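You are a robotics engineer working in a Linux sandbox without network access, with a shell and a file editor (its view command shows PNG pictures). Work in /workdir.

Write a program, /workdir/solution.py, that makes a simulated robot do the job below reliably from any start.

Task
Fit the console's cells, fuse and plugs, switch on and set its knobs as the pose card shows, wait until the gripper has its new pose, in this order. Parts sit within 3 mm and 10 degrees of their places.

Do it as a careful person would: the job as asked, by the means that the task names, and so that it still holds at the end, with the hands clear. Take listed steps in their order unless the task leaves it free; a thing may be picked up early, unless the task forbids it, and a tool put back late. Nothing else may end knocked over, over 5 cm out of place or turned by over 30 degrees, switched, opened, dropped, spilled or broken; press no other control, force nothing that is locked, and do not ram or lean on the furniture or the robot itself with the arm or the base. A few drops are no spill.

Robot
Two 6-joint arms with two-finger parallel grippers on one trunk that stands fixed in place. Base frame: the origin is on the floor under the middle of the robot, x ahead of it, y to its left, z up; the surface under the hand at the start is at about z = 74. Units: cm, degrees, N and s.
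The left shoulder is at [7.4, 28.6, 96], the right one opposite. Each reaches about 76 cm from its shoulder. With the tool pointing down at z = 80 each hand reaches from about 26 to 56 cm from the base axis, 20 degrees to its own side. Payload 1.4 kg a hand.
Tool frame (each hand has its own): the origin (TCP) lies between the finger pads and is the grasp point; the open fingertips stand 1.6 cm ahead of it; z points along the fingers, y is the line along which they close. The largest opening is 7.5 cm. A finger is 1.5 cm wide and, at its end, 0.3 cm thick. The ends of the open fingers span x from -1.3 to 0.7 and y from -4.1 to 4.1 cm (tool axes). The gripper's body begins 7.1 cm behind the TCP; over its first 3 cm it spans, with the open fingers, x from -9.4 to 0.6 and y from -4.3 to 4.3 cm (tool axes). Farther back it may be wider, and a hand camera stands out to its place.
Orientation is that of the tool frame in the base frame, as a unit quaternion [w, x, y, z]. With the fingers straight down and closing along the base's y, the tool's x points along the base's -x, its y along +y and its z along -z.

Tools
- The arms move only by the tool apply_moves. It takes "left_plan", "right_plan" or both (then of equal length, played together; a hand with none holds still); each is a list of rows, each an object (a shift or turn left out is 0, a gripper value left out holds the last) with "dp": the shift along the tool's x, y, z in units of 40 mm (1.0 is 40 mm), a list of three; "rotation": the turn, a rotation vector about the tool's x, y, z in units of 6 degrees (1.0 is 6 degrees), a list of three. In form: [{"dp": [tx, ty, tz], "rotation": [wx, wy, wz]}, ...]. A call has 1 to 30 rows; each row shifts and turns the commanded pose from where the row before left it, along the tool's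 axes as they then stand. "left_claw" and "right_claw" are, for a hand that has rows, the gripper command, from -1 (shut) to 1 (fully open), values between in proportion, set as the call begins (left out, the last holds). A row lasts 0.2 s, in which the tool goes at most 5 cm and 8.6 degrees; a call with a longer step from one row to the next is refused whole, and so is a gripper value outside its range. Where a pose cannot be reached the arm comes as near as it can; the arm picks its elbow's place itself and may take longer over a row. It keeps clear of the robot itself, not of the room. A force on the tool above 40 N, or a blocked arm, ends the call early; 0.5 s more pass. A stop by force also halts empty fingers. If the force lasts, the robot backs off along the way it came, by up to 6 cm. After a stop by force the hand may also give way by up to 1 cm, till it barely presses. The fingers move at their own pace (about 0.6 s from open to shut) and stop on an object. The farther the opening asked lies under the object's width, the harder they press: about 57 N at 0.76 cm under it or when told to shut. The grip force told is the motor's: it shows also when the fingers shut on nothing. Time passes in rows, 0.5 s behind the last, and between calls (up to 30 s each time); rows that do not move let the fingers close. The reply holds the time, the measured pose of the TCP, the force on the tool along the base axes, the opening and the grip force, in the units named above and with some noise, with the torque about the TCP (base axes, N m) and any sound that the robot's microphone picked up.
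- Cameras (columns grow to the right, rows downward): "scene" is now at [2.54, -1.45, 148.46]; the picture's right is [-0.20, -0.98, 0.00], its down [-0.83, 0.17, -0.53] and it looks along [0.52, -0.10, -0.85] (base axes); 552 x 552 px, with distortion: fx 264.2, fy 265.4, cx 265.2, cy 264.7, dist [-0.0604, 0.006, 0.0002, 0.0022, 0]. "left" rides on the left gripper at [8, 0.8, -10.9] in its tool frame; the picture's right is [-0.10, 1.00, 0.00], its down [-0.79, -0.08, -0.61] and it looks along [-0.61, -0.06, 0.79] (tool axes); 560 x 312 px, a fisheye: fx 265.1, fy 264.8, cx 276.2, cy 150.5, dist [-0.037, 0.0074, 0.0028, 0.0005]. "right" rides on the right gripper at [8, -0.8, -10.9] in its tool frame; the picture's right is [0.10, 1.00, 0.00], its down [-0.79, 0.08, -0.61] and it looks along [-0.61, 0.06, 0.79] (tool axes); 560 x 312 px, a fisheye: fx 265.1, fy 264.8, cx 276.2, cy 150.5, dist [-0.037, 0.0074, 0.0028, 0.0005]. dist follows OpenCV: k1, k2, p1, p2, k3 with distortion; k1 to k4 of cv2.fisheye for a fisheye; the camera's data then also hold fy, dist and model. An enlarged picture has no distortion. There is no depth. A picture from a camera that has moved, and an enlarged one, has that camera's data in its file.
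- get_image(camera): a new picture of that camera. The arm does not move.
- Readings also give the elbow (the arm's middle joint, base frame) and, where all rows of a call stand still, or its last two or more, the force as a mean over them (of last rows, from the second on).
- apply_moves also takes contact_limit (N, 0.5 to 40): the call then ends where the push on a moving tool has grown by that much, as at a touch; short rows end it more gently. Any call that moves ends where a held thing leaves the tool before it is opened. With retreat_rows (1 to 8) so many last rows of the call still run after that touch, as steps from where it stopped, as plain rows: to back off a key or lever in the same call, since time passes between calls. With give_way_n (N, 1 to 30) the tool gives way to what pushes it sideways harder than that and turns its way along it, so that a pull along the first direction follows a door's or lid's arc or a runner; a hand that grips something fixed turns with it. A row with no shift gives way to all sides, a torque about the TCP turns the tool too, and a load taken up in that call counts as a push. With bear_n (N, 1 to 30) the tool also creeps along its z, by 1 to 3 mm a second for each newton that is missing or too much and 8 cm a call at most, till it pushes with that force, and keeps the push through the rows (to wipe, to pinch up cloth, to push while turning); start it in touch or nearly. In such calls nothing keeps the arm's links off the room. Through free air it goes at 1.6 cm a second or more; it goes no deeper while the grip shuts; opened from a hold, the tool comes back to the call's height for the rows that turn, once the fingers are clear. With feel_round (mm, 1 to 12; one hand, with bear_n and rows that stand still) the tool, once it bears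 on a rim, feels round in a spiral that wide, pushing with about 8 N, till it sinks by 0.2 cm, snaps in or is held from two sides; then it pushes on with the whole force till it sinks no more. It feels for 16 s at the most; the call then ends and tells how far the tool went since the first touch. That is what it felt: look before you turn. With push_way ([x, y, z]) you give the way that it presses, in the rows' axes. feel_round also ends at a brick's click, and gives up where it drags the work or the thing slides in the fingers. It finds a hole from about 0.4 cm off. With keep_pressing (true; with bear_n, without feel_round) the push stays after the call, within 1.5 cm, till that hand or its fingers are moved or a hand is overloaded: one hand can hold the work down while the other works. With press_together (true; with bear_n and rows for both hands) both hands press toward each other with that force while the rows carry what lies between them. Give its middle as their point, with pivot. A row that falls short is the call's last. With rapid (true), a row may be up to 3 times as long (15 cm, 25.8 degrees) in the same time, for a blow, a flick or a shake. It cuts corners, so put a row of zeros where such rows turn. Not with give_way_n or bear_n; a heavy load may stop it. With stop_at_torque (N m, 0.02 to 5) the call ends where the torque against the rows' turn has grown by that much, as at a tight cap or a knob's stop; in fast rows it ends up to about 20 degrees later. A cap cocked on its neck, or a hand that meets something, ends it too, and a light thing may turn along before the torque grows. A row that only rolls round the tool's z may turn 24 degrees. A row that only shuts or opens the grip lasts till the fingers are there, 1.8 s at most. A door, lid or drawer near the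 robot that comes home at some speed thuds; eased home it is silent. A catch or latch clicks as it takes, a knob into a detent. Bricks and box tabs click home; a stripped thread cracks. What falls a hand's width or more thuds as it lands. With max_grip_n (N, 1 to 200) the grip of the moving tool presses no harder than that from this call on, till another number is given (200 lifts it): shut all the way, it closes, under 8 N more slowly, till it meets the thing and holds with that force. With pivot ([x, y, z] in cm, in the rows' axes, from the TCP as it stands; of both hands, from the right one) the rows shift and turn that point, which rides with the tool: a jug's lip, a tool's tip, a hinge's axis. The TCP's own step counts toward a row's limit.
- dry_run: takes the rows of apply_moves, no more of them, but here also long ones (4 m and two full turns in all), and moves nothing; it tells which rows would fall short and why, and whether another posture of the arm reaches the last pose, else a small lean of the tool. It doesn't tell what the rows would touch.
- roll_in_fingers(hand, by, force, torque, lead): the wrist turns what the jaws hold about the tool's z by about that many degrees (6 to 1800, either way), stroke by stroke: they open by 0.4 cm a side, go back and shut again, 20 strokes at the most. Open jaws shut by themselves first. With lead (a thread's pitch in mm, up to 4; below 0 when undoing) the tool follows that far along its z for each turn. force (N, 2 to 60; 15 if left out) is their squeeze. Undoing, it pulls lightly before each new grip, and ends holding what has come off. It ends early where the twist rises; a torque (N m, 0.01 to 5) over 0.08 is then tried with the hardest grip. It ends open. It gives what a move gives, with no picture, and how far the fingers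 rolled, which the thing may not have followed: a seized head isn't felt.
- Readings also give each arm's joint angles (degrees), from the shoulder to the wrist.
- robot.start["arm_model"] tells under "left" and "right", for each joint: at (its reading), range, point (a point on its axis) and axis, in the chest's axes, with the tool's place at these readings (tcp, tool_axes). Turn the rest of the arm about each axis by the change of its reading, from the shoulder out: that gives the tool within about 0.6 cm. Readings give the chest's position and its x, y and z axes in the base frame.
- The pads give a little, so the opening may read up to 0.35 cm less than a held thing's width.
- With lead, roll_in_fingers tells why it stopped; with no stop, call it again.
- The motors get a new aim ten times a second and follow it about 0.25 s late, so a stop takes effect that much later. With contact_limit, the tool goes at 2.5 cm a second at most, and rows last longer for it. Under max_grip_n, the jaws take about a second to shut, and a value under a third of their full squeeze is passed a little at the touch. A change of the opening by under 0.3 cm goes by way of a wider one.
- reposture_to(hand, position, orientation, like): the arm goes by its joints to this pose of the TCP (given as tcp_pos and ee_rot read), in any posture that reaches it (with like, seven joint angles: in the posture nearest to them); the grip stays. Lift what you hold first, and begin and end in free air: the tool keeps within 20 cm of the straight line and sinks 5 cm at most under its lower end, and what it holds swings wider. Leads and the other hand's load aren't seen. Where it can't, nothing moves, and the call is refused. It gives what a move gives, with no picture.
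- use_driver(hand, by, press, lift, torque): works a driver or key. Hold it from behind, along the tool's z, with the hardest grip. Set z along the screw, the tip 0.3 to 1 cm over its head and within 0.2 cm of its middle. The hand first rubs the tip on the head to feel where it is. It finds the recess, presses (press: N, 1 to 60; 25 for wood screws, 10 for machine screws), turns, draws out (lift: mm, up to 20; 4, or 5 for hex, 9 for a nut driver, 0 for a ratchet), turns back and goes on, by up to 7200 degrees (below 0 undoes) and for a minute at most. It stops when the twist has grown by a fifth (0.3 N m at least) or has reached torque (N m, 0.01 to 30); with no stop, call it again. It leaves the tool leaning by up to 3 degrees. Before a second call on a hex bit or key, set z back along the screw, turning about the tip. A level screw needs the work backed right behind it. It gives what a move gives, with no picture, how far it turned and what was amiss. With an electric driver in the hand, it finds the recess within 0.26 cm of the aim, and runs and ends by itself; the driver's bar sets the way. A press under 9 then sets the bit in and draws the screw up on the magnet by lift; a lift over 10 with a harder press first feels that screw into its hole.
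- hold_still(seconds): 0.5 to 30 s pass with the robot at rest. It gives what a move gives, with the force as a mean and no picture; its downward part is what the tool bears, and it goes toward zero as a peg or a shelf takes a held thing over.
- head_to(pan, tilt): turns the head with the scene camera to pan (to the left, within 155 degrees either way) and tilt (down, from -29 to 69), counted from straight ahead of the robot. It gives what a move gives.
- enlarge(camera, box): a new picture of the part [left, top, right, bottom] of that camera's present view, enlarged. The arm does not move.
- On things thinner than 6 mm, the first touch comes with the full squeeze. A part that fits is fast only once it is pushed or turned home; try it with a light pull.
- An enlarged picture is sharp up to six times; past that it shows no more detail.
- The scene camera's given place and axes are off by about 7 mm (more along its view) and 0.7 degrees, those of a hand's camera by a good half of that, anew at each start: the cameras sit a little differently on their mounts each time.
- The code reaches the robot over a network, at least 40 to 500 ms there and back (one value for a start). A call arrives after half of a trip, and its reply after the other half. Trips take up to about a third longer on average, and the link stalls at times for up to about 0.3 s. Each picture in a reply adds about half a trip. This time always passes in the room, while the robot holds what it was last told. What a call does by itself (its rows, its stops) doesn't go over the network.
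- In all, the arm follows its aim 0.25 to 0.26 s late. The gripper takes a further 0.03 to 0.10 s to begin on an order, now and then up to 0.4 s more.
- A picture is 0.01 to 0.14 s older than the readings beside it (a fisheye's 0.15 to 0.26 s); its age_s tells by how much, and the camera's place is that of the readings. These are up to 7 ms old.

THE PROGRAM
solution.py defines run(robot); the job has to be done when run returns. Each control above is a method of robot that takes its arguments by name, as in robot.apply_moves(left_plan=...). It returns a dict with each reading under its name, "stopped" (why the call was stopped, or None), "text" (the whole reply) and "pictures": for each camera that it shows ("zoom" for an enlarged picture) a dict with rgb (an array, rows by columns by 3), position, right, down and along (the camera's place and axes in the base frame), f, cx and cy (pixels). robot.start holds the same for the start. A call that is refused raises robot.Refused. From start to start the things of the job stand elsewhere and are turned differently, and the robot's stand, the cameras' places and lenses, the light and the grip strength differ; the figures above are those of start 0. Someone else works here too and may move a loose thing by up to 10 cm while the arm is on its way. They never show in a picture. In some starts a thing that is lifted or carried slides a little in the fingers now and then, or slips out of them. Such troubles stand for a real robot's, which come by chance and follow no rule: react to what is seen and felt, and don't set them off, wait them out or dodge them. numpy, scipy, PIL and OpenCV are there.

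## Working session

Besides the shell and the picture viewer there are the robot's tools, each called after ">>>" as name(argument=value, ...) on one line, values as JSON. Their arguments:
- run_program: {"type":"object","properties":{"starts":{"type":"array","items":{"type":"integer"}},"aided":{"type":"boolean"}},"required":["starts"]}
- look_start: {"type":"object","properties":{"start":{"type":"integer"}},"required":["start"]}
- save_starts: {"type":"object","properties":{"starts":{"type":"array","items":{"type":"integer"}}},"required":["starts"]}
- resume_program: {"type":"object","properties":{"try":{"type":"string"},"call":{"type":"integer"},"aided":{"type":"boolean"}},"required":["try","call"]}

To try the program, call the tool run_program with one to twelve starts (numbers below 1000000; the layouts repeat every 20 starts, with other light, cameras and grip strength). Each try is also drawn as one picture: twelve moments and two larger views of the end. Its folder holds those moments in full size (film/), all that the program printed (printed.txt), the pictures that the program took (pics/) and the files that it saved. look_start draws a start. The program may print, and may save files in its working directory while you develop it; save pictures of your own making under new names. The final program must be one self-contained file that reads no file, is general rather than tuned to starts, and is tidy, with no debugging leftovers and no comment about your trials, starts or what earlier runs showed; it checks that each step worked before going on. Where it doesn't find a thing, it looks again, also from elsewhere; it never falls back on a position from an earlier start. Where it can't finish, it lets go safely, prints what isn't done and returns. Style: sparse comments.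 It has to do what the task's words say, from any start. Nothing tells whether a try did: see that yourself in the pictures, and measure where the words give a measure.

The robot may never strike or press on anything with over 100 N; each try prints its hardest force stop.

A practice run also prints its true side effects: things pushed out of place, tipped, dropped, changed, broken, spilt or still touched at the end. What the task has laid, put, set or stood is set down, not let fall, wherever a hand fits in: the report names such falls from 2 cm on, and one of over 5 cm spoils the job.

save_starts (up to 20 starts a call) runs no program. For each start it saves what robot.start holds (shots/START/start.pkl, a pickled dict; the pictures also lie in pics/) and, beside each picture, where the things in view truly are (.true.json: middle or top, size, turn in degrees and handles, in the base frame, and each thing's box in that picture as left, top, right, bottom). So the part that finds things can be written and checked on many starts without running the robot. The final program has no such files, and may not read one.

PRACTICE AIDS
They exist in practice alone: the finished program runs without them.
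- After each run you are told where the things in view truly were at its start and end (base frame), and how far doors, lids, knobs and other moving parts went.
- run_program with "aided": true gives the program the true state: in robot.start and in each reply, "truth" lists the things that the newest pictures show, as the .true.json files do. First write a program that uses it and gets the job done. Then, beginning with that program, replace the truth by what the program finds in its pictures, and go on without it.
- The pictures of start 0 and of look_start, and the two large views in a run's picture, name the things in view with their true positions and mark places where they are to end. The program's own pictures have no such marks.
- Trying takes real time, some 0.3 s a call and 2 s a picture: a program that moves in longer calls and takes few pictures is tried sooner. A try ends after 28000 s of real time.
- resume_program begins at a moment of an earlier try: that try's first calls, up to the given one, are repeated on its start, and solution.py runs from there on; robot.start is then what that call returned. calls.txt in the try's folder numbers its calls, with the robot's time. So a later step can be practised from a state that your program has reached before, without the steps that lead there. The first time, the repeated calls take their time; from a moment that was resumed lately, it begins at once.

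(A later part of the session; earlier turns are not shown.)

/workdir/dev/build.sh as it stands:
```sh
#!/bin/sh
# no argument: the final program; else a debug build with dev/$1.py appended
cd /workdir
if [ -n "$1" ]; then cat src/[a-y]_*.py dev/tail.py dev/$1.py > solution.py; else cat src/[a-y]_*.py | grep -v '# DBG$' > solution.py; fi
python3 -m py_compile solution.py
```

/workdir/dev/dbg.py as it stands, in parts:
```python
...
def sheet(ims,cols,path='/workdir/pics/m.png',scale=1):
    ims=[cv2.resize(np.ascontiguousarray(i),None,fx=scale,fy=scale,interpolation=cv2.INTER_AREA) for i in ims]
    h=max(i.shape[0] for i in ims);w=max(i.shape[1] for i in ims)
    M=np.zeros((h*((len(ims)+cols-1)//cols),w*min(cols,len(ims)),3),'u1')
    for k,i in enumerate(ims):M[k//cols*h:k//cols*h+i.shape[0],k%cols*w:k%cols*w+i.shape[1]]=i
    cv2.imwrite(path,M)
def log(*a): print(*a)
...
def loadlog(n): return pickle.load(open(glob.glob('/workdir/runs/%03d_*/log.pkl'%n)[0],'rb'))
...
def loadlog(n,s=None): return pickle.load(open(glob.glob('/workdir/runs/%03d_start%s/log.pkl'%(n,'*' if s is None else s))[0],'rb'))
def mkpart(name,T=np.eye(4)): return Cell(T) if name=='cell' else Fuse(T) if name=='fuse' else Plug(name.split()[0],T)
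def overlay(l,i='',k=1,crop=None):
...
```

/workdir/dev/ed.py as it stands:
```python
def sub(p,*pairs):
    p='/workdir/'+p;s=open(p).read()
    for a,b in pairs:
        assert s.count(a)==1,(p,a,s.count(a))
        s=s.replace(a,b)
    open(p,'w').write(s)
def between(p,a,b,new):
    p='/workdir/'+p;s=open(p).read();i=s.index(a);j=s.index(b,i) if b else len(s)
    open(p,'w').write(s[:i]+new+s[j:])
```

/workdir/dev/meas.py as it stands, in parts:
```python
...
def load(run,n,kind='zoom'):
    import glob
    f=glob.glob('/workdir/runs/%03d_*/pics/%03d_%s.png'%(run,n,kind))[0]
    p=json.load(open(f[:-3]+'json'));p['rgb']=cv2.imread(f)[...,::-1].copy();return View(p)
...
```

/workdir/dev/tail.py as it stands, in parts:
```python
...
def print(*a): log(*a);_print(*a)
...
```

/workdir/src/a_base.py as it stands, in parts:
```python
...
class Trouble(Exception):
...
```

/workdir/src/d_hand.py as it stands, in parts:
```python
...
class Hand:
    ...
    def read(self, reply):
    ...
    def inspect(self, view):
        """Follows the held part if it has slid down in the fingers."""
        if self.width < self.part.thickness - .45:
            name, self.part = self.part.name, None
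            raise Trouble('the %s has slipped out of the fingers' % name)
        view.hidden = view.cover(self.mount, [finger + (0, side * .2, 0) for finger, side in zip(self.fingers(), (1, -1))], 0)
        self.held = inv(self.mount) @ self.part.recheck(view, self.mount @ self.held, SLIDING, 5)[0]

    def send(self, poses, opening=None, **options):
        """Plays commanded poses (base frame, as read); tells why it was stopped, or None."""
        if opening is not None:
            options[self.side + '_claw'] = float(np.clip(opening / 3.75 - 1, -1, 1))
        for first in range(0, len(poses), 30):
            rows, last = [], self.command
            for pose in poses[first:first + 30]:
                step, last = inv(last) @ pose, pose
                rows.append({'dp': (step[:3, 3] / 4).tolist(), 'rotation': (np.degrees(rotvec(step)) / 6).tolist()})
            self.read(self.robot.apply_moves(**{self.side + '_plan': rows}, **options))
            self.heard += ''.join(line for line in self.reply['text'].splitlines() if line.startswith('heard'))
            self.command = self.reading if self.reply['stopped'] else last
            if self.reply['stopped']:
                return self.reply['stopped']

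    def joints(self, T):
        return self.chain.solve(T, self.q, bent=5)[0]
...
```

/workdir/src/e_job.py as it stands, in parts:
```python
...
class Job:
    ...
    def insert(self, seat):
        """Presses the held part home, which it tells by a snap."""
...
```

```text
truly, at the start (base frame, cm): console cell middle [39.3, -26.6, 76.0], turned -135.0 degrees; console cell middle [36.1, -23.4, 76.0], turned 45.0 degrees; console cell middle [32.9, -20.2, 76.0], turned -135.0 degrees; console cell middle [29.8, -17.0, 76.0], turned -135.0 degrees; console fuse middle [60.1, 10.6, 75.9], turned -135.0 degrees; red servo plug middle [53.1, -17.3, 76.4], turned -135.0 degrees; yellow servo plug middle [47.2, -23.3, 76.4], turned -135.0 degrees; green servo plug middle [56.1, -14.4, 76.4], turned -135.0 degrees; blue servo plug middle [50.1, -20.3, 76.4], turned -135.0 degrees; trainer arm middle [77.9, 5.5, 77.9], turned 45.0 degrees; console switch middle [38.0, -12.1, 78.7], turned to -12.0 degrees (shut -12.0, open 12.0); claw dial middle [41.9, -8.4, 79.4], turned to 54.0 degrees (shut 0.0, open 270.0); roll dial middle [46.2, -4.2, 79.4], turned to 135.0 degrees (shut 0.0, open 270.0); lift dial middle [50.4, 0.1, 79.4], turned to 0.0 degrees (shut 0.0, open 270.0); blue wiping cloth middle [34.4, -46.8, 75.4], its own corners [[35.5, -63.6, 74.1], [49.1, -50.3, 74.1], [32.1, -31.7, 74.1], [20.5, -42.4, 74.1]], 45% lying open; servo console middle [49.1, -6.0, 77.3], turned -135.0 degrees
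truly, at the end (base frame, cm): console cell middle [45.2, -17.6, 79.2], turned -135.0 degrees; console cell middle [42.8, -15.3, 79.2], turned -135.0 degrees; console cell middle [47.7, -10.5, 79.2], turned -135.0 degrees; console cell middle [50.0, -12.8, 79.2], turned -135.0 degrees; console fuse middle [58.0, 1.9, 79.3], turned -135.0 degrees; red servo plug middle [61.0, -0.7, 79.8], turned -135.0 degrees; yellow servo plug middle [58.6, -3.1, 79.8], turned -136.0 degrees; green servo plug middle [56.2, -5.5, 79.8], turned -136.0 degrees; blue servo plug middle [53.8, -7.9, 79.8], turned -135.0 degrees; trainer arm middle [77.9, 5.5, 77.9], turned 45.0 degrees; blue wiping cloth middle [34.4, -46.8, 75.4], its own corners [[35.5, -63.6, 74.1], [49.1, -50.3, 74.1], [32.1, -31.7, 74.1], [20.5, -42.4, 74.1]], 45% lying open; console switch middle [38.0, -12.1, 78.7], turned to 12.0 degrees (shut -12.0, open 12.0); claw dial middle [41.9, -8.4, 79.4], turned to 188.4 degrees (shut 0.0, open 270.0); pan dial middle [54.7, 4.3, 79.4], turned to 161.5 degrees (shut 0.0, open 270.0); lift dial middle [50.4, 0.1, 79.4], turned to 134.0 degrees (shut 0.0, open 270.0); roll dial middle [46.2, -4.2, 79.4], turned to 214.9 degrees (shut 0.0, open 270.0)
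truly, parts that move: console switch turns from -12 (shut) to 12 (open) degrees: -12 at the start, -12 to 12 on the way, 12 at the end; claw dial turns from 0 (shut) to 270 (open) degrees: 54 at the start, 54 to 188.5 on the way, 188.4 at the end; roll dial turns from 0 (shut) to 270 (open) degrees: 135 at the start, 135 to 215 on the way, 214.9 at the end; lift dial turns from 0 (shut) to 270 (open) degrees: 0 at the start, 0 to 134.1 on the way, 134 at the end; pan dial turns from 0 (shut) to 270 (open) degrees: 54 at the start, 53.3 to 161.5 on the way, 161.5 at the end
Done.

start 51: the program ran to its end; ended at 700 s after 562 calls; force stops 0; side effects: none; picture: runs/025_start51/film.png
truly, at the start (base frame, cm): console cell middle [39.3, -26.6, 76.0], turned -135.0 degrees; console cell middle [36.1, -23.4, 76.0], turned 45.0 degrees; console cell middle [32.9, -20.2, 76.0], turned -135.0 degrees; console cell middle [29.8, -17.0, 76.0], turned -135.0 degrees; console fuse middle [60.1, 10.6, 75.9], turned -135.0 degrees; red servo plug middle [53.1, -17.3, 76.4], turned -135.0 degrees; yellow servo plug middle [47.2, -23.3, 76.4], turned -135.0 degrees; green servo plug middle [56.1, -14.4, 76.4], turned -135.0 degrees; blue servo plug middle [50.1, -20.3, 76.4], turned -135.0 degrees; trainer arm middle [77.9, 5.5, 77.9], turned 45.0 degrees; console switch middle [38.0, -12.1, 78.7], turned to -12.0 degrees (shut -12.0, open 12.0); claw dial middle [41.9, -8.4, 79.4], turned to 54.0 degrees (shut 0.0, open 270.0); roll dial middle [46.2, -4.2, 79.4], turned to 135.0 degrees (shut 0.0, open 270.0); lift dial middle [50.4, 0.1, 79.4], turned to 0.0 degrees (shut 0.0, open 270.0); servo console middle [49.1, -6.0, 77.3], turned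 -135.0 degrees; blue wiping cloth middle [34.4, -46.8, 75.4], its own corners [[35.5, -63.6, 74.1], [49.1, -50.3, 74.1], [32.1, -31.7, 74.1], [20.5, -42.4, 74.1]], 45% lying open
truly, at the end (base frame, cm): console cell middle [45.2, -17.6, 79.2], turned -135.0 degrees; console cell middle [42.9, -15.3, 79.2], turned -135.0 degrees; console cell middle [47.7, -10.5, 79.2], turned -135.0 degrees; console cell middle [50.0, -12.8, 79.2], turned -135.0 degrees; console fuse middle [58.0, 1.9, 79.3], turned -135.0 degrees; red servo plug middle [61.0, -0.7, 79.8], turned -135.0 degrees; yellow servo plug middle [58.6, -3.1, 79.8], turned -136.0 degrees; green servo plug middle [56.2, -5.5, 79.8], turned -135.0 degrees; blue servo plug middle [53.8, -7.8, 79.8], turned -135.0 degrees; trainer arm middle [77.9, 5.5, 77.9], turned 45.0 degrees; blue wiping cloth middle [34.4, -46.8, 75.4], its own corners [[35.5, -63.6, 74.1], [49.1, -50.3, 74.1], [32.1, -31.7, 74.1], [20.5, -42.4, 74.1]], 45% lying open; console switch middle [38.0, -12.1, 78.7], turned to 12.0 degrees (shut -12.0, open 12.0); claw dial middle [41.9, -8.4, 79.4], turned to 188.5 degrees (shut 0.0, open 270.0); pan dial middle [54.7, 4.3, 79.4], turned to 161.0 degrees (shut 0.0, open 270.0); lift dial middle [50.4, 0.1, 79.4], turned to 136.6 degrees (shut 0.0, open 270.0); roll dial middle [46.2, -4.2, 79.4], turned to 214.4 degrees (shut 0.0, open 270.0)
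truly, parts that move: console switch turns from -12 (shut) to 12 (open) degrees: -12 at the start, -12 to 12 on the way, 12 at the end; claw dial turns from 0 (shut) to 270 (open) degrees: 54 at the start, 53.9 to 188.5 on the way, 188.5 at the end; roll dial turns from 0 (shut) to 270 (open) degrees: 135 at the start, 135 to 214.5 on the way, 214.4 at the end; lift dial turns from 0 (shut) to 270 (open) degrees: 0 at the start, 0 to 136.6 on the way, 136.6 at the end; pan dial turns from 0 (shut) to 270 (open) degrees: 54 at the start, 53.7 to 161 on the way, 161 at the end
Done.

start 52: the program ran to its end; ended at 589 s after 556 calls; force stops 0; side effects: none; picture: runs/025_start52/film.png
truly, at the start (base frame, cm): console cell middle [39.3, -26.6, 76.0], turned -135.0 degrees; console cell middle [36.1, -23.4, 76.0], turned 45.0 degrees; console cell middle [32.9, -20.2, 76.0], turned -135.0 degrees; console cell middle [29.8, -17.0, 76.0], turned -135.0 degrees; console fuse middle [60.1, 10.6, 75.9], turned -135.0 degrees; red servo plug middle [53.1, -17.3, 76.4], turned -135.0 degrees; yellow servo plug middle [47.2, -23.3, 76.4], turned -135.0 degrees; green servo plug middle [56.1, -14.4, 76.4], turned -135.0 degrees; blue servo plug middle [50.1, -20.3, 76.4], turned -135.0 degrees; trainer arm middle [77.9, 5.5, 77.9], turned 45.0 degrees; claw dial middle [41.9, -8.4, 79.4], turned to 54.0 degrees (shut 0.0, open 270.0); console switch middle [38.0, -12.1, 78.7], turned to -12.0 degrees (shut -12.0, open 12.0); roll dial middle [46.2, -4.2, 79.4], turned to 135.0 degrees (shut 0.0, open 270.0); lift dial middle [50.4, 0.1, 79.4], turned to 0.0 degrees (shut 0.0, open 270.0); blue wiping cloth middle [34.4, -46.8, 75.4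], its own corners [[35.5, -63.6, 74.1], [49.1, -50.3, 74.1], [32.1, -31.7, 74.1], [20.5, -42.4, 74.1]], 45% lying open; servo console middle [49.1, -6.0, 77.3], turned -135.0 degrees
truly, at the end (base frame, cm): console cell middle [45.2, -17.6, 79.2], turned -135.0 degrees; console cell middle [42.8, -15.3, 79.2], turned -135.0 degrees; console cell middle [47.7, -10.5, 79.2], turned -135.0 degrees; console cell middle [50.0, -12.8, 79.2], turned -135.0 degrees; console fuse middle [58.0, 1.8, 79.3], turned -135.0 degrees; red servo plug middle [61.0, -0.7, 79.8], turned -135.0 degrees; yellow servo plug middle [58.6, -3.1, 79.8], turned -135.0 degrees; green servo plug middle [56.2, -5.5, 79.8], turned -135.0 degrees; blue servo plug middle [53.8, -7.9, 79.8], turned -135.0 degrees; trainer arm middle [77.9, 5.5, 77.9], turned 45.0 degrees; blue wiping cloth middle [34.4, -46.8, 75.4], its own corners [[35.5, -63.6, 74.1], [49.1, -50.3, 74.1], [32.1, -31.7, 74.1], [20.5, -42.4, 74.1]], 45% lying open; console switch middle [38.0, -12.1, 78.7], turned to 12.0 degrees (shut -12.0, open 12.0); claw dial middle [41.9, -8.4, 79.4], turned to 187.6 degrees (shut 0.0, open 270.0); pan dial middle [54.7, 4.3, 79.4], turned to 160.5 degrees (shut 0.0, open 270.0); lift dial middle [50.4, 0.1, 79.4], turned to 133.7 degrees (shut 0.0, open 270.0); roll dial middle [46.2, -4.2, 79.4], turned to 215.6 degrees (shut 0.0, open 270.0)
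truly, parts that move: claw dial turns from 0 (shut) to 270 (open) degrees: 54 at the start, 53.2 to 187.7 on the way, 187.6 at the end; console switch turns from -12 (shut) to 12 (open) degrees: -12 at the start, -12 to 12 on the way, 12 at the end; roll dial turns from 0 (shut) to 270 (open) degrees: 135 at the start, 135 to 215.7 on the way, 215.6 at the end; lift dial turns from 0 (shut) to 270 (open) degrees: 0 at the start, 0 to 133.7 on the way, 133.7 at the end; pan dial turns from 0 (shut) to 270 (open) degrees: 54 at the start, 53.8 to 160.5 on the way, 160.5 at the end; trainer turntable turns from -68 (shut) to 68 (open) degrees: 40.5 at the start, 40.5 to 40.5 on the way, 40.5 at the end
Done.

start 53: the program ran to its end; ended at 699 s after 594 calls; force stops 0; side effects: none; picture: runs/025_start53/film.png
truly, at the start (base frame, cm): console cell middle [39.3, -26.6, 76.0], turned -135.0 degrees; console cell middle [36.1, -23.4, 76.0], turned 45.0 degrees; console cell middle [32.9, -20.2, 76.0], turned -135.0 degrees; console cell middle [29.8, -17.0, 76.0], turned -135.0 degrees; console fuse middle [60.1, 10.6, 75.9], turned -135.0 degrees; red servo plug middle [53.1, -17.3, 76.4], turned -135.0 degrees; yellow servo plug middle [47.2, -23.3, 76.4], turned -135.0 degrees; green servo plug middle [56.1, -14.4, 76.4], turned -135.0 degrees; blue servo plug middle [50.1, -20.3, 76.4], turned -135.0 degrees; trainer arm middle [77.9, 5.5, 77.9], turned 45.0 degrees; claw dial middle [41.9, -8.4, 79.4], turned to 54.0 degrees (shut 0.0, open 270.0); console switch middle [38.0, -12.1, 78.7], turned to -12.0 degrees (shut -12.0, open 12.0); roll dial middle [46.2, -4.2, 79.4], turned to 135.0 degrees (shut 0.0, open 270.0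); lift dial middle [50.4, 0.1, 79.4], turned to 0.0 degrees (shut 0.0, open 270.0); blue wiping cloth middle [34.4, -46.8, 75.4], its own corners [[35.5, -63.6, 74.1], [49.1, -50.3, 74.1], [32.1, -31.7, 74.1], [20.5, -42.4, 74.1]], 45% lying open; servo console middle [49.1, -6.0, 77.3], turned -135.0 degrees
truly, at the end (base frame, cm): console cell middle [45.2, -17.6, 79.2], turned -135.0 degrees; console cell middle [42.9, -15.3, 79.2], turned -135.0 degrees; console cell middle [47.7, -10.5, 79.2], turned -135.0 degrees; console cell middle [50.0, -12.8, 79.2], turned -135.0 degrees; console fuse middle [58.0, 1.9, 79.4], turned -135.0 degrees; red servo plug middle [61.0, -0.7, 79.8], turned -135.0 degrees; yellow servo plug middle [58.6, -3.1, 79.8], turned -135.0 degrees; green servo plug middle [56.2, -5.5, 79.8], turned -135.0 degrees; blue servo plug middle [53.8, -7.8, 79.8], turned -135.0 degrees; trainer arm middle [77.9, 5.5, 77.9], turned 45.0 degrees; blue wiping cloth middle [34.4, -46.8, 75.4], its own corners [[35.5, -63.6, 74.1], [49.1, -50.3, 74.1], [32.1, -31.7, 74.1], [20.5, -42.4, 74.1]], 45% lying open; console switch middle [38.0, -12.1, 78.7], turned to 12.0 degrees (shut -12.0, open 12.0); claw dial middle [41.9, -8.4, 79.4], turned to 188.9 degrees (shut 0.0, open 270.0); pan dial middle [54.7, 4.3, 79.4], turned to 161.9 degrees (shut 0.0, open 270.0); lift dial middle [50.4, 0.1, 79.4], turned to 134.0 degrees (shut 0.0, open 270.0); roll dial middle [46.2, -4.2, 79.4], turned to 214.9 degrees (shut 0.0, open 270.0)
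truly, parts that move: claw dial turns from 0 (shut) to 270 (open) degrees: 54 at the start, 54 to 188.9 on the way, 188.9 at the end; console switch turns from -12 (shut) to 12 (open) degrees: -12 at the start, -12 to 12 on the way, 12 at the end; roll dial turns from 0 (shut) to 270 (open) degrees: 135 at the start, 135 to 215 on the way, 214.9 at the end; lift dial turns from 0 (shut) to 270 (open) degrees: 0 at the start, 0 to 134.1 on the way, 134 at the end; pan dial turns from 0 (shut) to 270 (open) degrees: 54 at the start, 54 to 161.9 on the way, 161.9 at the end
Done.

start 54: the program ran to its end; ended at 779 s after 566 calls; force stops 0; side effects: none; picture: runs/025_start54/film.png
truly, at the start (base frame, cm): console cell middle [39.3, -26.6, 76.0], turned -135.0 degrees; console cell middle [36.1, -23.4, 76.0], turned 45.0 degrees; console cell middle [32.9, -20.2, 76.0], turned -135.0 degrees; console cell middle [29.8, -17.0, 76.0], turned -135.0 degrees; console fuse middle [60.1, 10.6, 75.9], turned -135.0 degrees; red servo plug middle [53.1, -17.3, 76.4], turned -135.0 degrees; yellow servo plug middle [47.2, -23.3, 76.4], turned -135.0 degrees; green servo plug middle [56.1, -14.4, 76.4], turned -135.0 degrees; blue servo plug middle [50.1, -20.3, 76.4], turned -135.0 degrees; trainer arm middle [77.9, 5.5, 77.9], turned 45.0 degrees; console switch middle [38.0, -12.1, 78.7], turned to -12.0 degrees (shut -12.0, open 12.0); claw dial middle [41.9, -8.4, 79.4], turned to 54.0 degrees (shut 0.0, open 270.0); roll dial middle [46.2, -4.2, 79.4], turned to 135.0 degrees (shut 0.0, open 270.0); blue wiping cloth middle [34.4, -46.8, 75.4], its own corners [[35.5, -63.6, 74.1], [49.1, -50.3, 74.1], [32.1, -31.7, 74.1], [20.5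, -42.4, 74.1]], 45% lying open; lift dial middle [50.4, 0.1, 79.4], turned to 0.0 degrees (shut 0.0, open 270.0); servo console middle [49.1, -6.0, 77.3], turned -135.0 degrees
truly, at the end (base frame, cm): console cell middle [45.2, -17.6, 79.2], turned -135.0 degrees; console cell middle [42.9, -15.3, 79.2], turned -135.0 degrees; console cell middle [47.7, -10.5, 79.2], turned -135.0 degrees; console cell middle [50.0, -12.8, 79.2], turned -135.0 degrees; console fuse middle [58.0, 1.9, 79.3], turned -135.0 degrees; red servo plug middle [61.0, -0.7, 79.8], turned -135.0 degrees; yellow servo plug middle [58.6, -3.1, 79.8], turned -136.0 degrees; green servo plug middle [56.2, -5.5, 79.8], turned -135.0 degrees; blue servo plug middle [53.8, -7.9, 79.8], turned -134.0 degrees; trainer arm middle [77.9, 5.5, 77.9], turned 45.0 degrees; blue wiping cloth middle [34.4, -46.8, 75.4], its own corners [[35.5, -63.6, 74.1], [49.1, -50.3, 74.1], [32.1, -31.7, 74.1], [20.5, -42.4, 74.1]], 45% lying open; console switch middle [38.0, -12.1, 78.7], turned to 12.0 degrees (shut -12.0, open 12.0); claw dial middle [41.9, -8.4, 79.4], turned to 187.7 degrees (shut 0.0, open 270.0); pan dial middle [54.7, 4.3, 79.4], turned to 160.2 degrees (shut 0.0, open 270.0); lift dial middle [50.4, 0.1, 79.4], turned to 134.6 degrees (shut 0.0, open 270.0); roll dial middle [46.2, -4.2, 79.4], turned to 214.7 degrees (shut 0.0, open 270.0)
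truly, parts that move: console switch turns from -12 (shut) to 12 (open) degrees: -12 at the start, -12 to 12 on the way, 12 at the end; claw dial turns from 0 (shut) to 270 (open) degrees: 54 at the start, 53.6 to 187.7 on the way, 187.7 at the end; roll dial turns from 0 (shut) to 270 (open) degrees: 135 at the start, 135 to 214.8 on the way, 214.7 at the end; lift dial turns from 0 (shut) to 270 (open) degrees: 0 at the start, 0 to 134.7 on the way, 134.6 at the end; pan dial turns from 0 (shut) to 270 (open) degrees: 54 at the start, 54 to 160.3 on the way, 160.2 at the end; trainer turntable turns from -68 (shut) to 68 (open) degrees: 40.5 at the start, 40.5 to 40.5 on the way, 40.5 at the end
Done.
```

```bash
cd /workdir; grep -n "== take fuse" runs/025_start45/log.txt | head -1; awk '/== take fuse/{f=1} f' runs/025_start45/log.txt | cut -c1-190 | head -60; grep -h relocate runs/025_*/log.txt; cat > /tmp/t1.py <<'E'
exec(open('/workdir/dev/dbg.py').read())
L=loadlog(25,45)
print([(i,l['tag'],l['n'],l['side']) for i,l in enumerate(L) if l['n']>225])
E
python3 /tmp/t1.py
```

```text
182:== take fuse left lean 33
== take fuse left lean 33
    recheck fuse 87 102 87 102 [-0.   -0.   -0.    0.    0.   -0.25]
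  guide [ 0.2  -0.1  -2.71] [-0.29  0.15  0.06] 1
    nudge [ 0.27 -0.    4.28 -5.24  0.43  0.  ] err [-0.12  0.21  0.05  0.22 -0.2  -0.02] F [-0.64  0.49  0.4 ]
    recheck fuse 86 104 86 104 [-0.  -0.  -0.   0.   0.  -0.1]
  guide [-0.05  0.28 -0.8 ] [-0.63 -0.19  0.11] 1
    nudge [ 0.08  1.66 -2.32  1.31  0.    0.  ] err [ 0.08 -0.23 -0.06 -0.01  0.21 -0.01] F [ 0.94 -3.88  1.1 ]
    recheck fuse 80 107 80 107 [ 0.   -0.   -0.    0.    0.   -0.36]
  guide [ 0.08 -0.14 -0.63] [-0.36 -0.2   0.16] 1
    nudge [ 0.   -0.    1.64 -1.9   0.    0.  ] err [ 0.02  0.05  0.08  0.11  0.12 -0.02] F [-1.06  0.21 -0.2 ]
    recheck fuse 76 107 76 109 [-0.02 -0.28 -0.   -0.    0.   -0.77]
  guide [-0.07  0.16  0.18] [-0.27 -0.22  0.17] 1
held off [-0.12  0.01 -0.11  0.23  0.39 -0.3 ] width 1.85
    recheck fuse 24 108 79 110 [ 0.    0.    0.66 -0.   -0.    0.  ]
   >> call 226 apply_moves stopped in row 1 (left hand): the held thing left the tool; the commanded pose is now the measured one ['stopped in row 1 (left hand): the held thing left the tool
  go failed
  go failed
Trying again: the fuse has slipped out of the fingers
red plug [ 5.19 10.82 -3.3 ] -0.2 1.0
blue plug [ 9.4  10.82 -3.3 ] 0.1 1.0
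green plug [ 0.99 10.82 -3.3 ] 0.3 0.97
yellow plug [13.59 10.81 -3.3 ] 1.1 0.89
fuse [-18.88  -2.59  -3.35] 9.7 0.63
== take fuse left lean 33
    recheck fuse 0 102 36 102 [ -0.53  -0.86  -0.     0.     0.   -35.02]
Trying again: the fuse is not where it was
red plug [ 5.2  10.82 -3.3 ] -0.3 1.0
green plug [ 1.   10.83 -3.3 ] -0.3 1.0
blue plug [ 9.4  10.82 -3.3 ] 0.1 1.0
yellow plug [13.6  10.81 -3.3 ] 1.0 0.89
fuse [-18.66  -2.55  -3.35] 8.2 0.56
== take fuse left lean 33
    recheck fuse 0 102 47 106 [-0.76 -0.61 -0.    0.    0.   -8.58]
Trying again: the fuse is not where it was
red plug [ 5.2  10.83 -3.3 ] -0.2 1.0
green plug [ 1.   10.84 -3.3 ] -0.4 1.0
blue plug [ 9.4  10.83 -3.3 ] 0.2 1.0
yellow plug [13.59 10.82 -3.3 ] 0.9 0.87
fuse [-18.7   -2.56  -3.35] 8.5 0.56
== take fuse left lean 33
    recheck fuse 0 102 38 104 [ -0.72  -0.88  -0.     0.     0.   -31.38]
Trying again: the fuse is not where it was
red plug [ 5.2  10.82 -3.3 ] -0.3 1.0
green plug [ 1.   10.83 -3.3 ] -0.4 1.0
blue plug [ 9.4  10.82 -3.3 ] 0.2 1.0
yellow plug [13.59 10.82 -3.3 ] 1.3 0.87
fuse [-18.69  -2.55  -3.35] 8.7 0.56
== take fuse left lean 33
    recheck fuse 0 103 36 104 [ -0.72  -0.87  -0.     0.     0.   -30.85]
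Trying again: the fuse is not where it was
red plug [ 5.2  10.82 -3.3 ] -0.2 1.0
green plug [ 1.   10.83 -3.3 ] -0.3 1.0
blue plug [ 9.4  10.82 -3.3 ] 0.1 1.0
yellow plug [13.6  10.81 -3.3 ] 1.6 0.87
blue plug [ 9.39 10.86 -3.3 ] -1.0 1.0
yellow plug [13.6  10.82 -3.3 ] 2.3 0.96
red plug [ 5.19 10.86 -3.3 ] 1.9 0.96
green plug [ 0.98 10.88 -3.3 ] 0.7 0.91
fuse [-18.8   -2.76  -3.35] 40.2 0.67
== take fuse left lean 33
relocate [ 0.01  0.14 -0.   -0.    0.   -0.64] 0.8469387755102041
relocate [-0.09  0.07 -0.   -0.    0.    0.34] 0.9393939393939394
relocate [ 0.05  0.03 -0.   -0.    0.    0.02] 0.8888888888888888
relocate [ 0.3  -0.   -0.   -0.    0.    0.03] 0.9090909090909091
relocate [-0.2  -0.11 -0.   -0.    0.   -0.37] 0.9393939393939394
relocate [-0.02  0.08 -0.   -0.    0.   -0.12] 0.7777777777777778
relocate [ 0.06 -0.05 -0.   -0.   -0.    0.11] 0.696969696969697
relocate [ 0.17  0.23 -0.   -0.    0.   -0.18] 0.9191919191919192
relocate [ 0.21 -0.09 -0.   -0.    0.    0.14] 0.9191919191919192
relocate [ 0.03  0.13 -0.   -0.    0.   -0.08] 0.8585858585858586
relocate [ 0.05  0.2  -0.   -0.    0.   -0.24] 0.9183673469387755
relocate [-0.07 -0.   -0.   -0.    0.   -0.3 ] 0.797979797979798
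relocate [ 0.09 -0.13 -0.   -0.    0.   -0.13] 0.9393939393939394
[(98, 'over', 227, 'left'), (99, 'over', 231, 'left'), (100, 'over', 233, 'left'), (101, 'over', 238, None), (102, 'take', 240, 'left'), (103, 'take', 242, 'left'), (104, 'take', 247, None), (105, 'take', 249, 'left'), (106, 'take', 251, 'left'), (107, 'take', 256, None), (108, 'take', 258, 'left'), (109, 'take', 260, 'left'), (110, 'take', 265, None), (111, 'take', 267, 'left'), (112, 'take', 269, 'left'), (113, 'take', 274, None), (114, 'take', 275, None), (115, 'take', 277, 'left'), (116, 'take', 279, 'left')]
```

```bash
cd /workdir && cat > /tmp/t1.py <<'E'
exec(open('/workdir/dev/dbg.py').read())
L=loadlog(25,45)
sheet([overlay(L[i],i) for i in (95,96,97,98,99,101,102,103)],4)
E
python3 /tmp/t1.py; sed -n '215,240p' runs/025_start45/calls.txt | cut -c1-220; grep "call 226" runs/025_start45/log.txt
```

```text
215 292.4 s enlarge
216 294.1 s apply_moves
217 294.4 s enlarge
218 296.0 s apply_moves
219 296.3 s enlarge
220 297.8 s apply_moves
221 298.2 s enlarge
222 299.9 s apply_moves
223 300.2 s enlarge
224 302.0 s apply_moves
225 302.4 s enlarge
226 303.7 s apply_moves
227 304.0 s enlarge
228 305.7 s apply_moves
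229 307.0 s apply_moves
230 309.1 s apply_moves
231 309.5 s enlarge
232 311.1 s apply_moves
233 311.4 s enlarge
234 313.3 s apply_moves
235 314.9 s apply_moves
236 316.1 s apply_moves
237 321.6 s apply_moves
238 321.9 s enlarge
239 329.5 s apply_moves
240 329.9 s enlarge
   >> call 226 apply_moves stopped in row 1 (left hand): the held thing left the tool; the commanded pose is now the measured one ['stopped in row 1 (left hand): the held thing left the tool; the commanded pose is now the measured one']
```

View /workdir/pics/m.png

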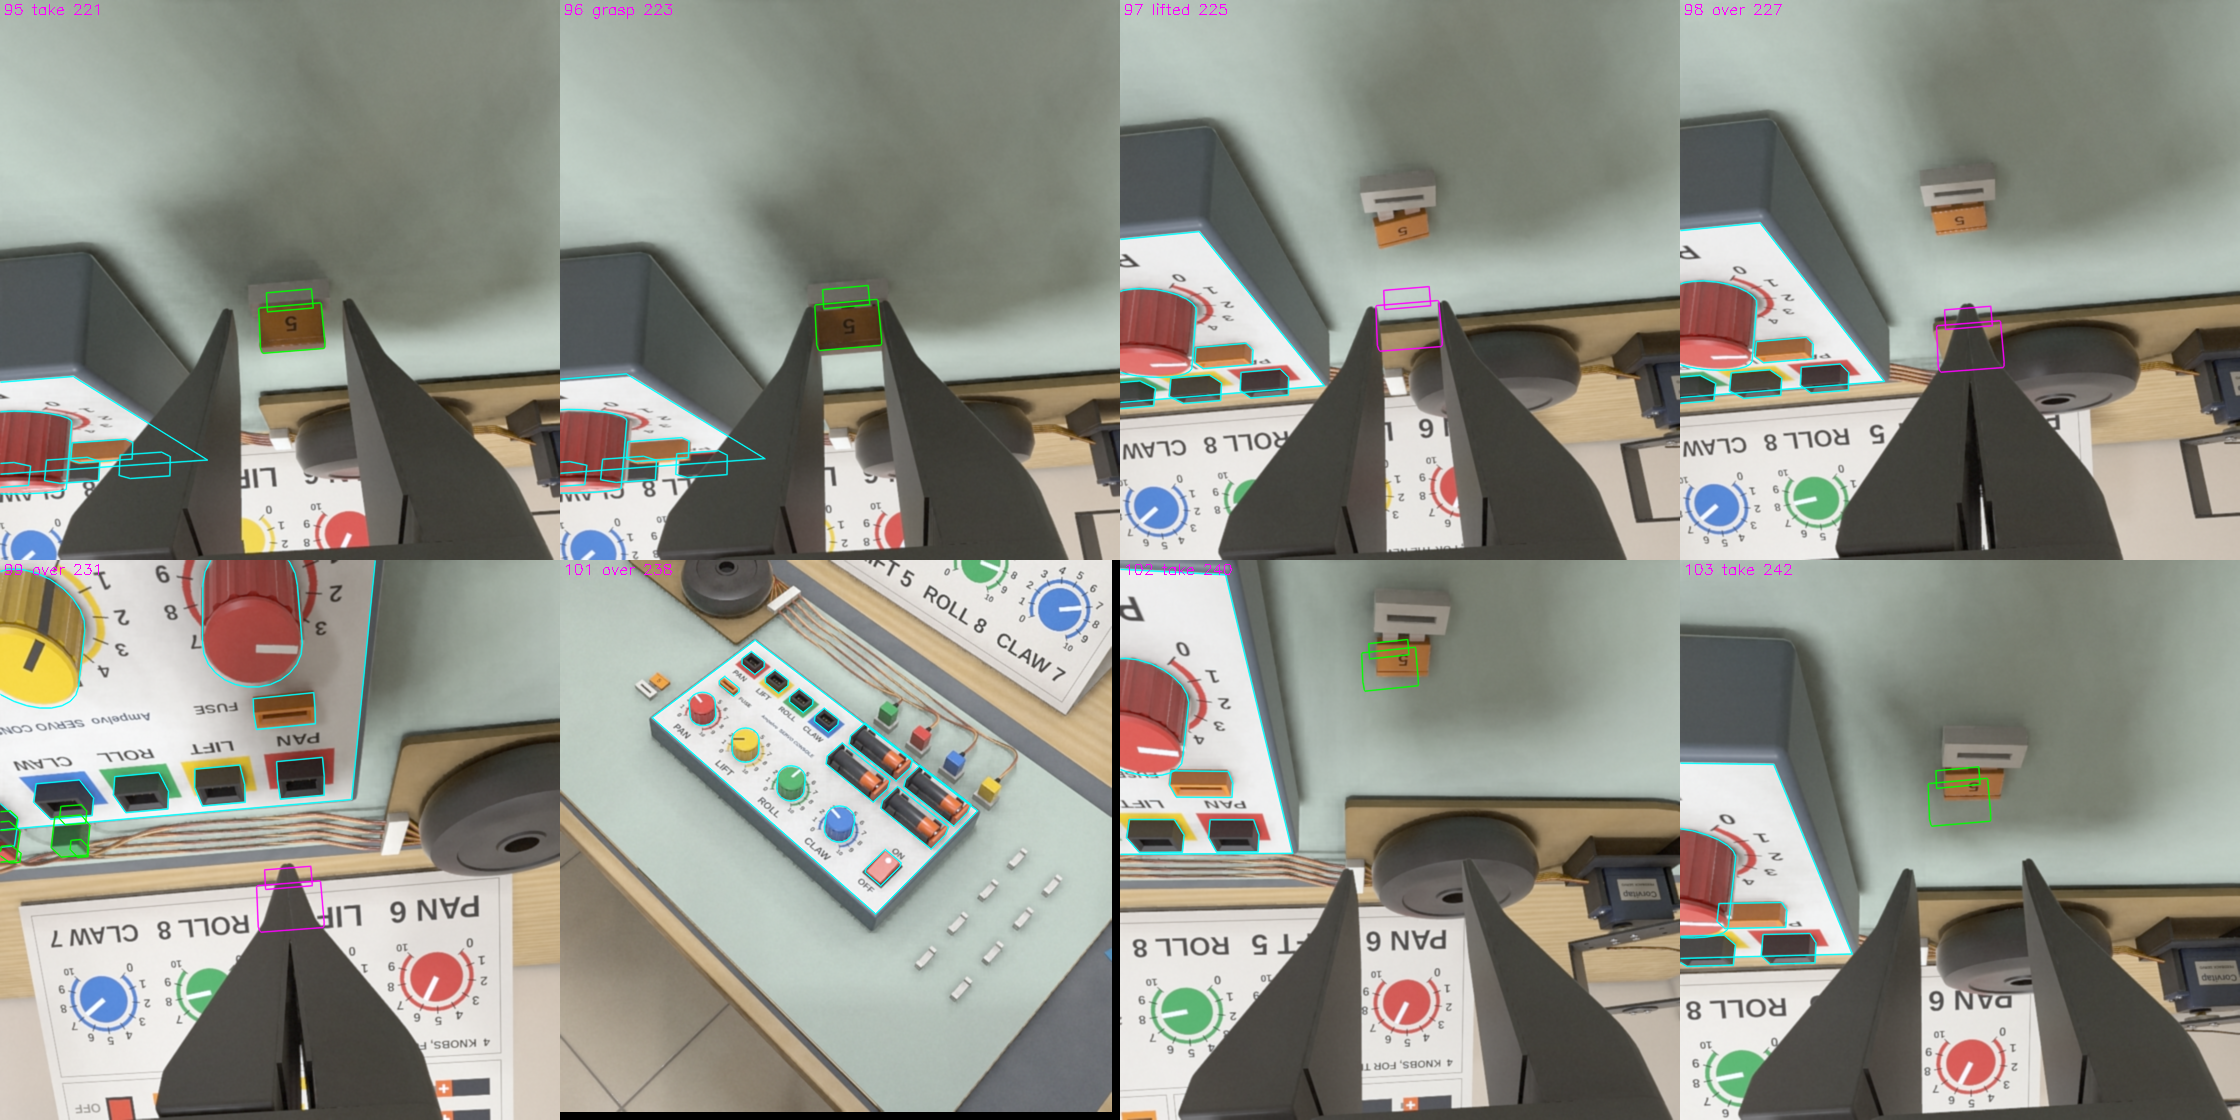

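```bash
cd /workdir && cat > /tmp/t1.py <<'E'
exec(open('/workdir/dev/dbg.py').read())
import collections
W=collections.defaultdict(list)
for f in sorted(glob.glob('/workdir/runs/02[15]_*/log.pkl')):
    for l in pickle.load(open(f,'rb')):
        if l['part']: W[l['part'].split()[-1]].append(l['width']-mkpart(l['part']).thickness)
for k,w in W.items(): print(k,len(w),np.sort(w)[:6],np.sort(w)[-3:])
E
python3 /tmp/t1.py; grep -n "Trying" -B6 -A12 runs/025_start48/log.txt | cut -c1-150 | head -50; cat dev/plans.py | head -30; cat dev/fake.py
```

```text
cell 1228 [-0.14 -0.14 -0.14 -0.14 -0.14 -0.14] [-0.1  -0.1  -0.08]
fuse 281 [-1.9 -1.9 -1.9 -0.1 -0.1 -0.1] [-0.03 -0.03 -0.01]
plug 1108 [-0.16 -0.16 -0.16 -0.16 -0.16 -0.16] [-0.11 -0.11 -0.02]
142-    nudge [ 0.13  1.65 -1.78  1.39  0.    0.  ] err [ 0.26 -0.32  0.2   0.1  -0.02  0.03] F [ 0.63 -0.22  0.1 ]
143-    nofit
144-  down [-0.09  0.02 -0.02 -0.08  0.02  0.4 ] [ 0.63 -0.22  0.1 ]
145-relocate [-0.02  0.08 -0.   -0.    0.   -0.12] 0.7777777777777778
146-== take cell right lean 0
147-    recheck cell 0 139 0 139 [0. 0. 0. 0. 0. 0.]
148:Trying again: the cell is not where it was
149-red plug [ 5.19 10.83 -3.3 ] 0.9 1.0
150-green plug [ 0.99 10.84 -3.3 ] 0.2 1.0
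151-fuse [-19.53  -3.97  -3.35] -0.2 1.0
152-yellow plug [13.59 10.82 -3.3 ] 2.4 0.97
153-blue plug [ 9.39 10.83 -3.3 ] 0.2 0.97
154-cell [ 2.11 -9.73 -2.7 ] 26.0 0.75
155-== take cell right lean 12
156-    recheck cell 121 135 120 134 [-0.    0.03  0.    0.    0.   -1.02]
157-  guide [ 0.17 -0.13 -2.52] [-0.25 -0.14 -0.2 ] 1
158-    nudge [ 0.14  0.    3.54 -4.15  0.    0.  ] err [ 0.07  0.09 -1.13  0.72 -0.05 -0.06] F [-0.42  0.29  0.5 ]
159-    odd [-0.07  0.    1.13 -0.72  0.    0.  ]
160-    recheck cell 106 133 105 133 [-0.01  0.03  0.    0.    0.   -1.2 ]
exec(open('/workdir/dev/fake.py').read())
j=fakejob()
lean=lambda g:round(np.degrees(np.arccos(min(1,-g[2,2]))))
P=[(Cell(shift(21.5,-5.9,-2.3)),shift(*b,.85)) for b in BAYS]+[(Fuse(shift(-19.5,-4,-3.35)),shift(*HOLDER,.1))]+[(Plug(c,shift(x,10.8,-3.3)),shift(*SOCKETS[c],.1)) for c,x in zip(COLOURS,(5.2,13.6,1,9.4))]
for p,seat in P:
    t=time.time();h,g=j.plan(p,p.T,seat);print(p.name,h.side,lean(g),np.degrees(h.joints_for(seat@g)[0]).round(),np.degrees(h.joints_for(p.T@g)[0]).round(),round(time.time()-t,1))
for c,a in zip(COLOURS,(108,135,81,135)):
    t=time.time();h,g,aa=j.stroke(shift(*KNOBS[c],1.06),a);print(c,h.side,lean(g),aa,round(time.time()-t,1))
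exec(open('/workdir/dev/dbg.py').read())
class Fake:
    Refused=KeyError
    def __init__(s,n): s.start=pickle.load(open('/workdir/shots/%d/start.pkl'%n,'rb'))
def fakejob(n=0):
    j=Job(Fake(n))
    for h in j.hands: h.console=TK
    return j
```

```bash
cd /workdir && cat > /tmp/e.py <<'E'
import sys;sys.path.insert(0,'/workdir/dev')
from ed import *
sub('src/d_hand.py',("""        if self.width < self.part.thickness - .45:
            name, self.part = self.part.name, None
            raise Trouble('the %s has slipped out of the fingers' % name)
""",""),
("""            self.command = self.reading if self.reply['stopped'] else last
""","""            self.command = self.reading if self.reply['stopped'] else last
            if self.part and self.width < self.part.thickness - .45:
                name, self.part = self.part.name, None
                raise Trouble('the %s has slipped out of the fingers' % name)
"""))
E
python3 /tmp/e.py; sed -n '155,260p' runs/025_start48/log.txt | grep -v nudge | cut -c1-130 | head -70
```

```text
== take cell right lean 12
    recheck cell 121 135 120 134 [-0.    0.03  0.    0.    0.   -1.02]
  guide [ 0.17 -0.13 -2.52] [-0.25 -0.14 -0.2 ] 1
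    odd [-0.07  0.    1.13 -0.72  0.    0.  ]
    recheck cell 106 133 105 133 [-0.01  0.03  0.    0.    0.   -1.2 ]
  guide [ 0.24 -0.12 -1.46] [-0.27 -1.11 -0.23] 1
    recheck cell 111 134 110 134 [-0.01  0.03  0.    0.    0.   -1.28]
  guide [-0.08 -0.04 -0.59] [-0.2   0.02 -0.37] 1
    recheck cell 111 132 110 132 [-0.01  0.04  0.    0.    0.   -1.4 ]
  guide [ 0.11 -0.02 -0.08] [-0.38 -0.75 -0.42] 1
held off [ 0.11  0.02  0.04 -0.59  0.49  0.59] width 1.26
    recheck cell 128 132 128 132 [ 0.   -0.   -0.01 -0.    0.   -0.  ]
    nofit
    recheck cell 129 132 129 132 [ 0.   -0.   -0.01  0.    0.   -0.  ]
  guide [-0.15 -0.16 -1.39] [-0.14 -0.02 -0.04] 1
    recheck cell 127 132 127 132 [ 0.   -0.   -0.01  0.    0.   -0.  ]
  guide [-0.13 -0.11 -0.62] [-0.06 -0.97 -0.18] 1
    nofit
    recheck cell 117 132 117 132 [ 0.   -0.   -0.01  0.    0.   -0.  ]
  guide [-0.13  0.02  0.07] [-0.17  0.25 -0.41] 1
    nofit
  down [ 0.16  0.   -1.01 -0.16 -0.92 -0.32] [-0.7   0.86 -0.8 ]
    nofit
  down [ 0.    0.   -0.55 -0.16 -1.29 -0.52] [-1.13  0.01  0.6 ]
    nofit
  down [-0.25 -0.   -0.16 -0.12  0.18 -0.03] [2.27 0.26 1.1 ]
    nofit
  down [-0.19  0.01 -0.15 -0.12 -0.23 -0.23] [-0.92  0.08  5.4 ]
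relocate [ 0.06 -0.05 -0.   -0.   -0.    0.11] 0.696969696969697
== take cell right lean 0
    recheck cell 138 138 139 139 [ 0.    0.    0.    0.    0.   -0.07]
  guide [-0.1  -0.11 -2.25] [-0.25  0.   -0.05] 1
    recheck cell 135 137 135 137 [ 0.    0.    0.    0.    0.   -0.09]
  guide [-0.06 -0.09 -0.66] [-0.29  0.21 -0.19] 1
    recheck cell 136 136 136 136 [ 0.    0.01  0.    0.    0.   -0.11]
  guide [ 0.06 -0.07 -0.12] [-0.12 -1.01 -0.28] 1
held off [-0.07  0.02  0.08 -0.96 -0.13  0.22] width 1.29
    recheck cell 133 136 133 136 [-0.    0.    0.03  0.   -0.    0.  ]
    recheck cell 122 136 121 136 [-0.    0.    0.03  0.   -0.    0.  ]
  guide [ 0.12  0.02 -1.43] [ 0.09 -0.04 -0.25] 1
    recheck cell 114 136 113 136 [-0.    0.    0.03  0.    0.    0.  ]
  guide [ 0.01 -0.01 -0.78] [ 0.02 -0.28 -0.15] 1
    recheck cell 111 136 110 136 [ 0.    0.    0.03  0.    0.   -0.  ]
  guide [ 0.16 -0.08 -0.47] [-0.15 -0.82 -0.16] 1
    recheck cell 109 136 109 136 [ 0.    0.    0.03  0.    0.   -0.  ]
  guide [ 0.04 -0.03 -0.26] [-0.13 -0.71 -0.16] 1
  down [ 0.   -0.03 -1.42 -0.25 -1.04 -0.13] [-2.25  0.87 -0.3 ]
  down [ 0.   -0.03 -0.79  0.19  0.06 -0.16] [ 2.24 -1.86  0.7 ]
  press 6 [-0.03  0.   -0.54  0.3   0.17 -0.16] [-0.12 -0.22  5.28]
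   >> call 246 apply_moves  ['heard: snap']
  press 12 [-0.04  0.02 -0.01  0.51  0.27 -0.13] [ 1.22  0.09 11.15]
== take fuse left lean 33
    recheck fuse 79 100 79 100 [-0.   -0.   -0.    0.    0.   -0.03]
  guide [ 0.1  -0.02 -2.72] [-0.05 -0.11 -0.  ] 1
    recheck fuse 85 103 84 103 [-0.   -0.   -0.    0.    0.   -0.42]
  guide [ 0.08 -0.05 -1.28] [-0.1  -0.12  0.06] 1
    recheck fuse 79 104 79 104 [-0.   -0.    0.    0.   -0.    0.23]
  guide [-0.19  0.09 -0.45] [-0.29 -0.17  0.21] 1
    recheck fuse 83 106 83 106 [ 0.   -0.    0.    0.   -0.   -0.61]
  guide [-0.11 -0.06  0.03] [-1.23 -0.65  0.12] 1
held off [ 0.04  0.06 -0.11  0.44  1.44 -0.39] width 1.82
    recheck fuse 90 107 73 107 [-0.    0.    0.05  0.    0.   -0.  ]
    recheck fuse 66 107 58 107 [-0.    0.    0.05 -0.    0.   -0.  ]
  guide [-0.01  0.05 -1.59] [0.17 0.04 0.11] 1
    recheck fuse 84 107 84 107 [ 0.    0.    0.03  0.    0.   -0.  ]
  guide [-0.11  0.38 -0.32] [0.38 0.07 0.12] 1
    recheck fuse 76 107 60 107 [ 0.   -0.   -0.17  0.    0.   -0.  ]
  guide [-0.02  0.1  -0.1 ] [-0.48 -0.16  0.13] 1
  down [ 0.02  0.08 -0.58 -1.02 -0.34  0.07] [-0.15 -0.85  1.3 ]
  down [ 0.01  0.07 -0.64 -0.12 -0.02  0.06] [ 0.38 -3.96  1.2 ]
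```

```bash
cd /workdir && dev/build.sh && grep -n "log(\|TAG\|keep(\|DBG" solution.py; cat > /tmp/unused.py <<'E'
import ast,re,collections
src=open('/workdir/solution.py').read();t=ast.parse(src)
names=[]
for n in ast.walk(t):
    if isinstance(n,(ast.FunctionDef,ast.ClassDef)): names.append(n.name)
    elif isinstance(n,(ast.Import,ast.ImportFrom)): names+= [(a.asname or a.name).split('.')[0] for a in n.names]
    elif isinstance(n,ast.Name) and isinstance(n.ctx,ast.Store): names.append(n.id)
    elif isinstance(n,ast.Attribute) and isinstance(n.ctx,ast.Store): names.append(n.attr)
loads=collections.Counter([n.id for n in ast.walk(t) if isinstance(n,ast.Name) and isinstance(n.ctx,ast.Load)]+[n.attr for n in ast.walk(t) if isinstance(n,ast.Attribute) and isinstance(n.ctx,ast.Load)])
print('unused:',sorted({n for n in names if not loads[n]}))
for f in ast.walk(t):
    if isinstance(f,ast.FunctionDef):
        st={n.id for n in ast.walk(f) if isinstance(n,ast.Name) and isinstance(n.ctx,ast.Store)}|{a.arg for a in f.args.args}
        ld={n.id for n in ast.walk(f) if isinstance(n,ast.Name) and isinstance(n.ctx,ast.Load)}
        if st-ld-{'_','self'}: print(f.name,st-ld)
print(len(src.splitlines()),max(map(len,src.splitlines())))
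E
python3 /tmp/unused.py; cp /tmp/unused.py dev/unused.py; cp -r src keep/src_v6; cp solution.py keep/final_v6.py
```

```text
163:    return -2 * np.log(rgb.min(-1) + .04)
267:    got, want = np.log(line[:, :-8] / white), np.log(paint)
269:    neutral = np.exp(-(np.log(white.max(2) / white.min(2)) / .5) ** 2)
410:        logs = np.log(rgb + .03) / 1.5 ** .5
unused: ['_', 'moved']
1325 137
```

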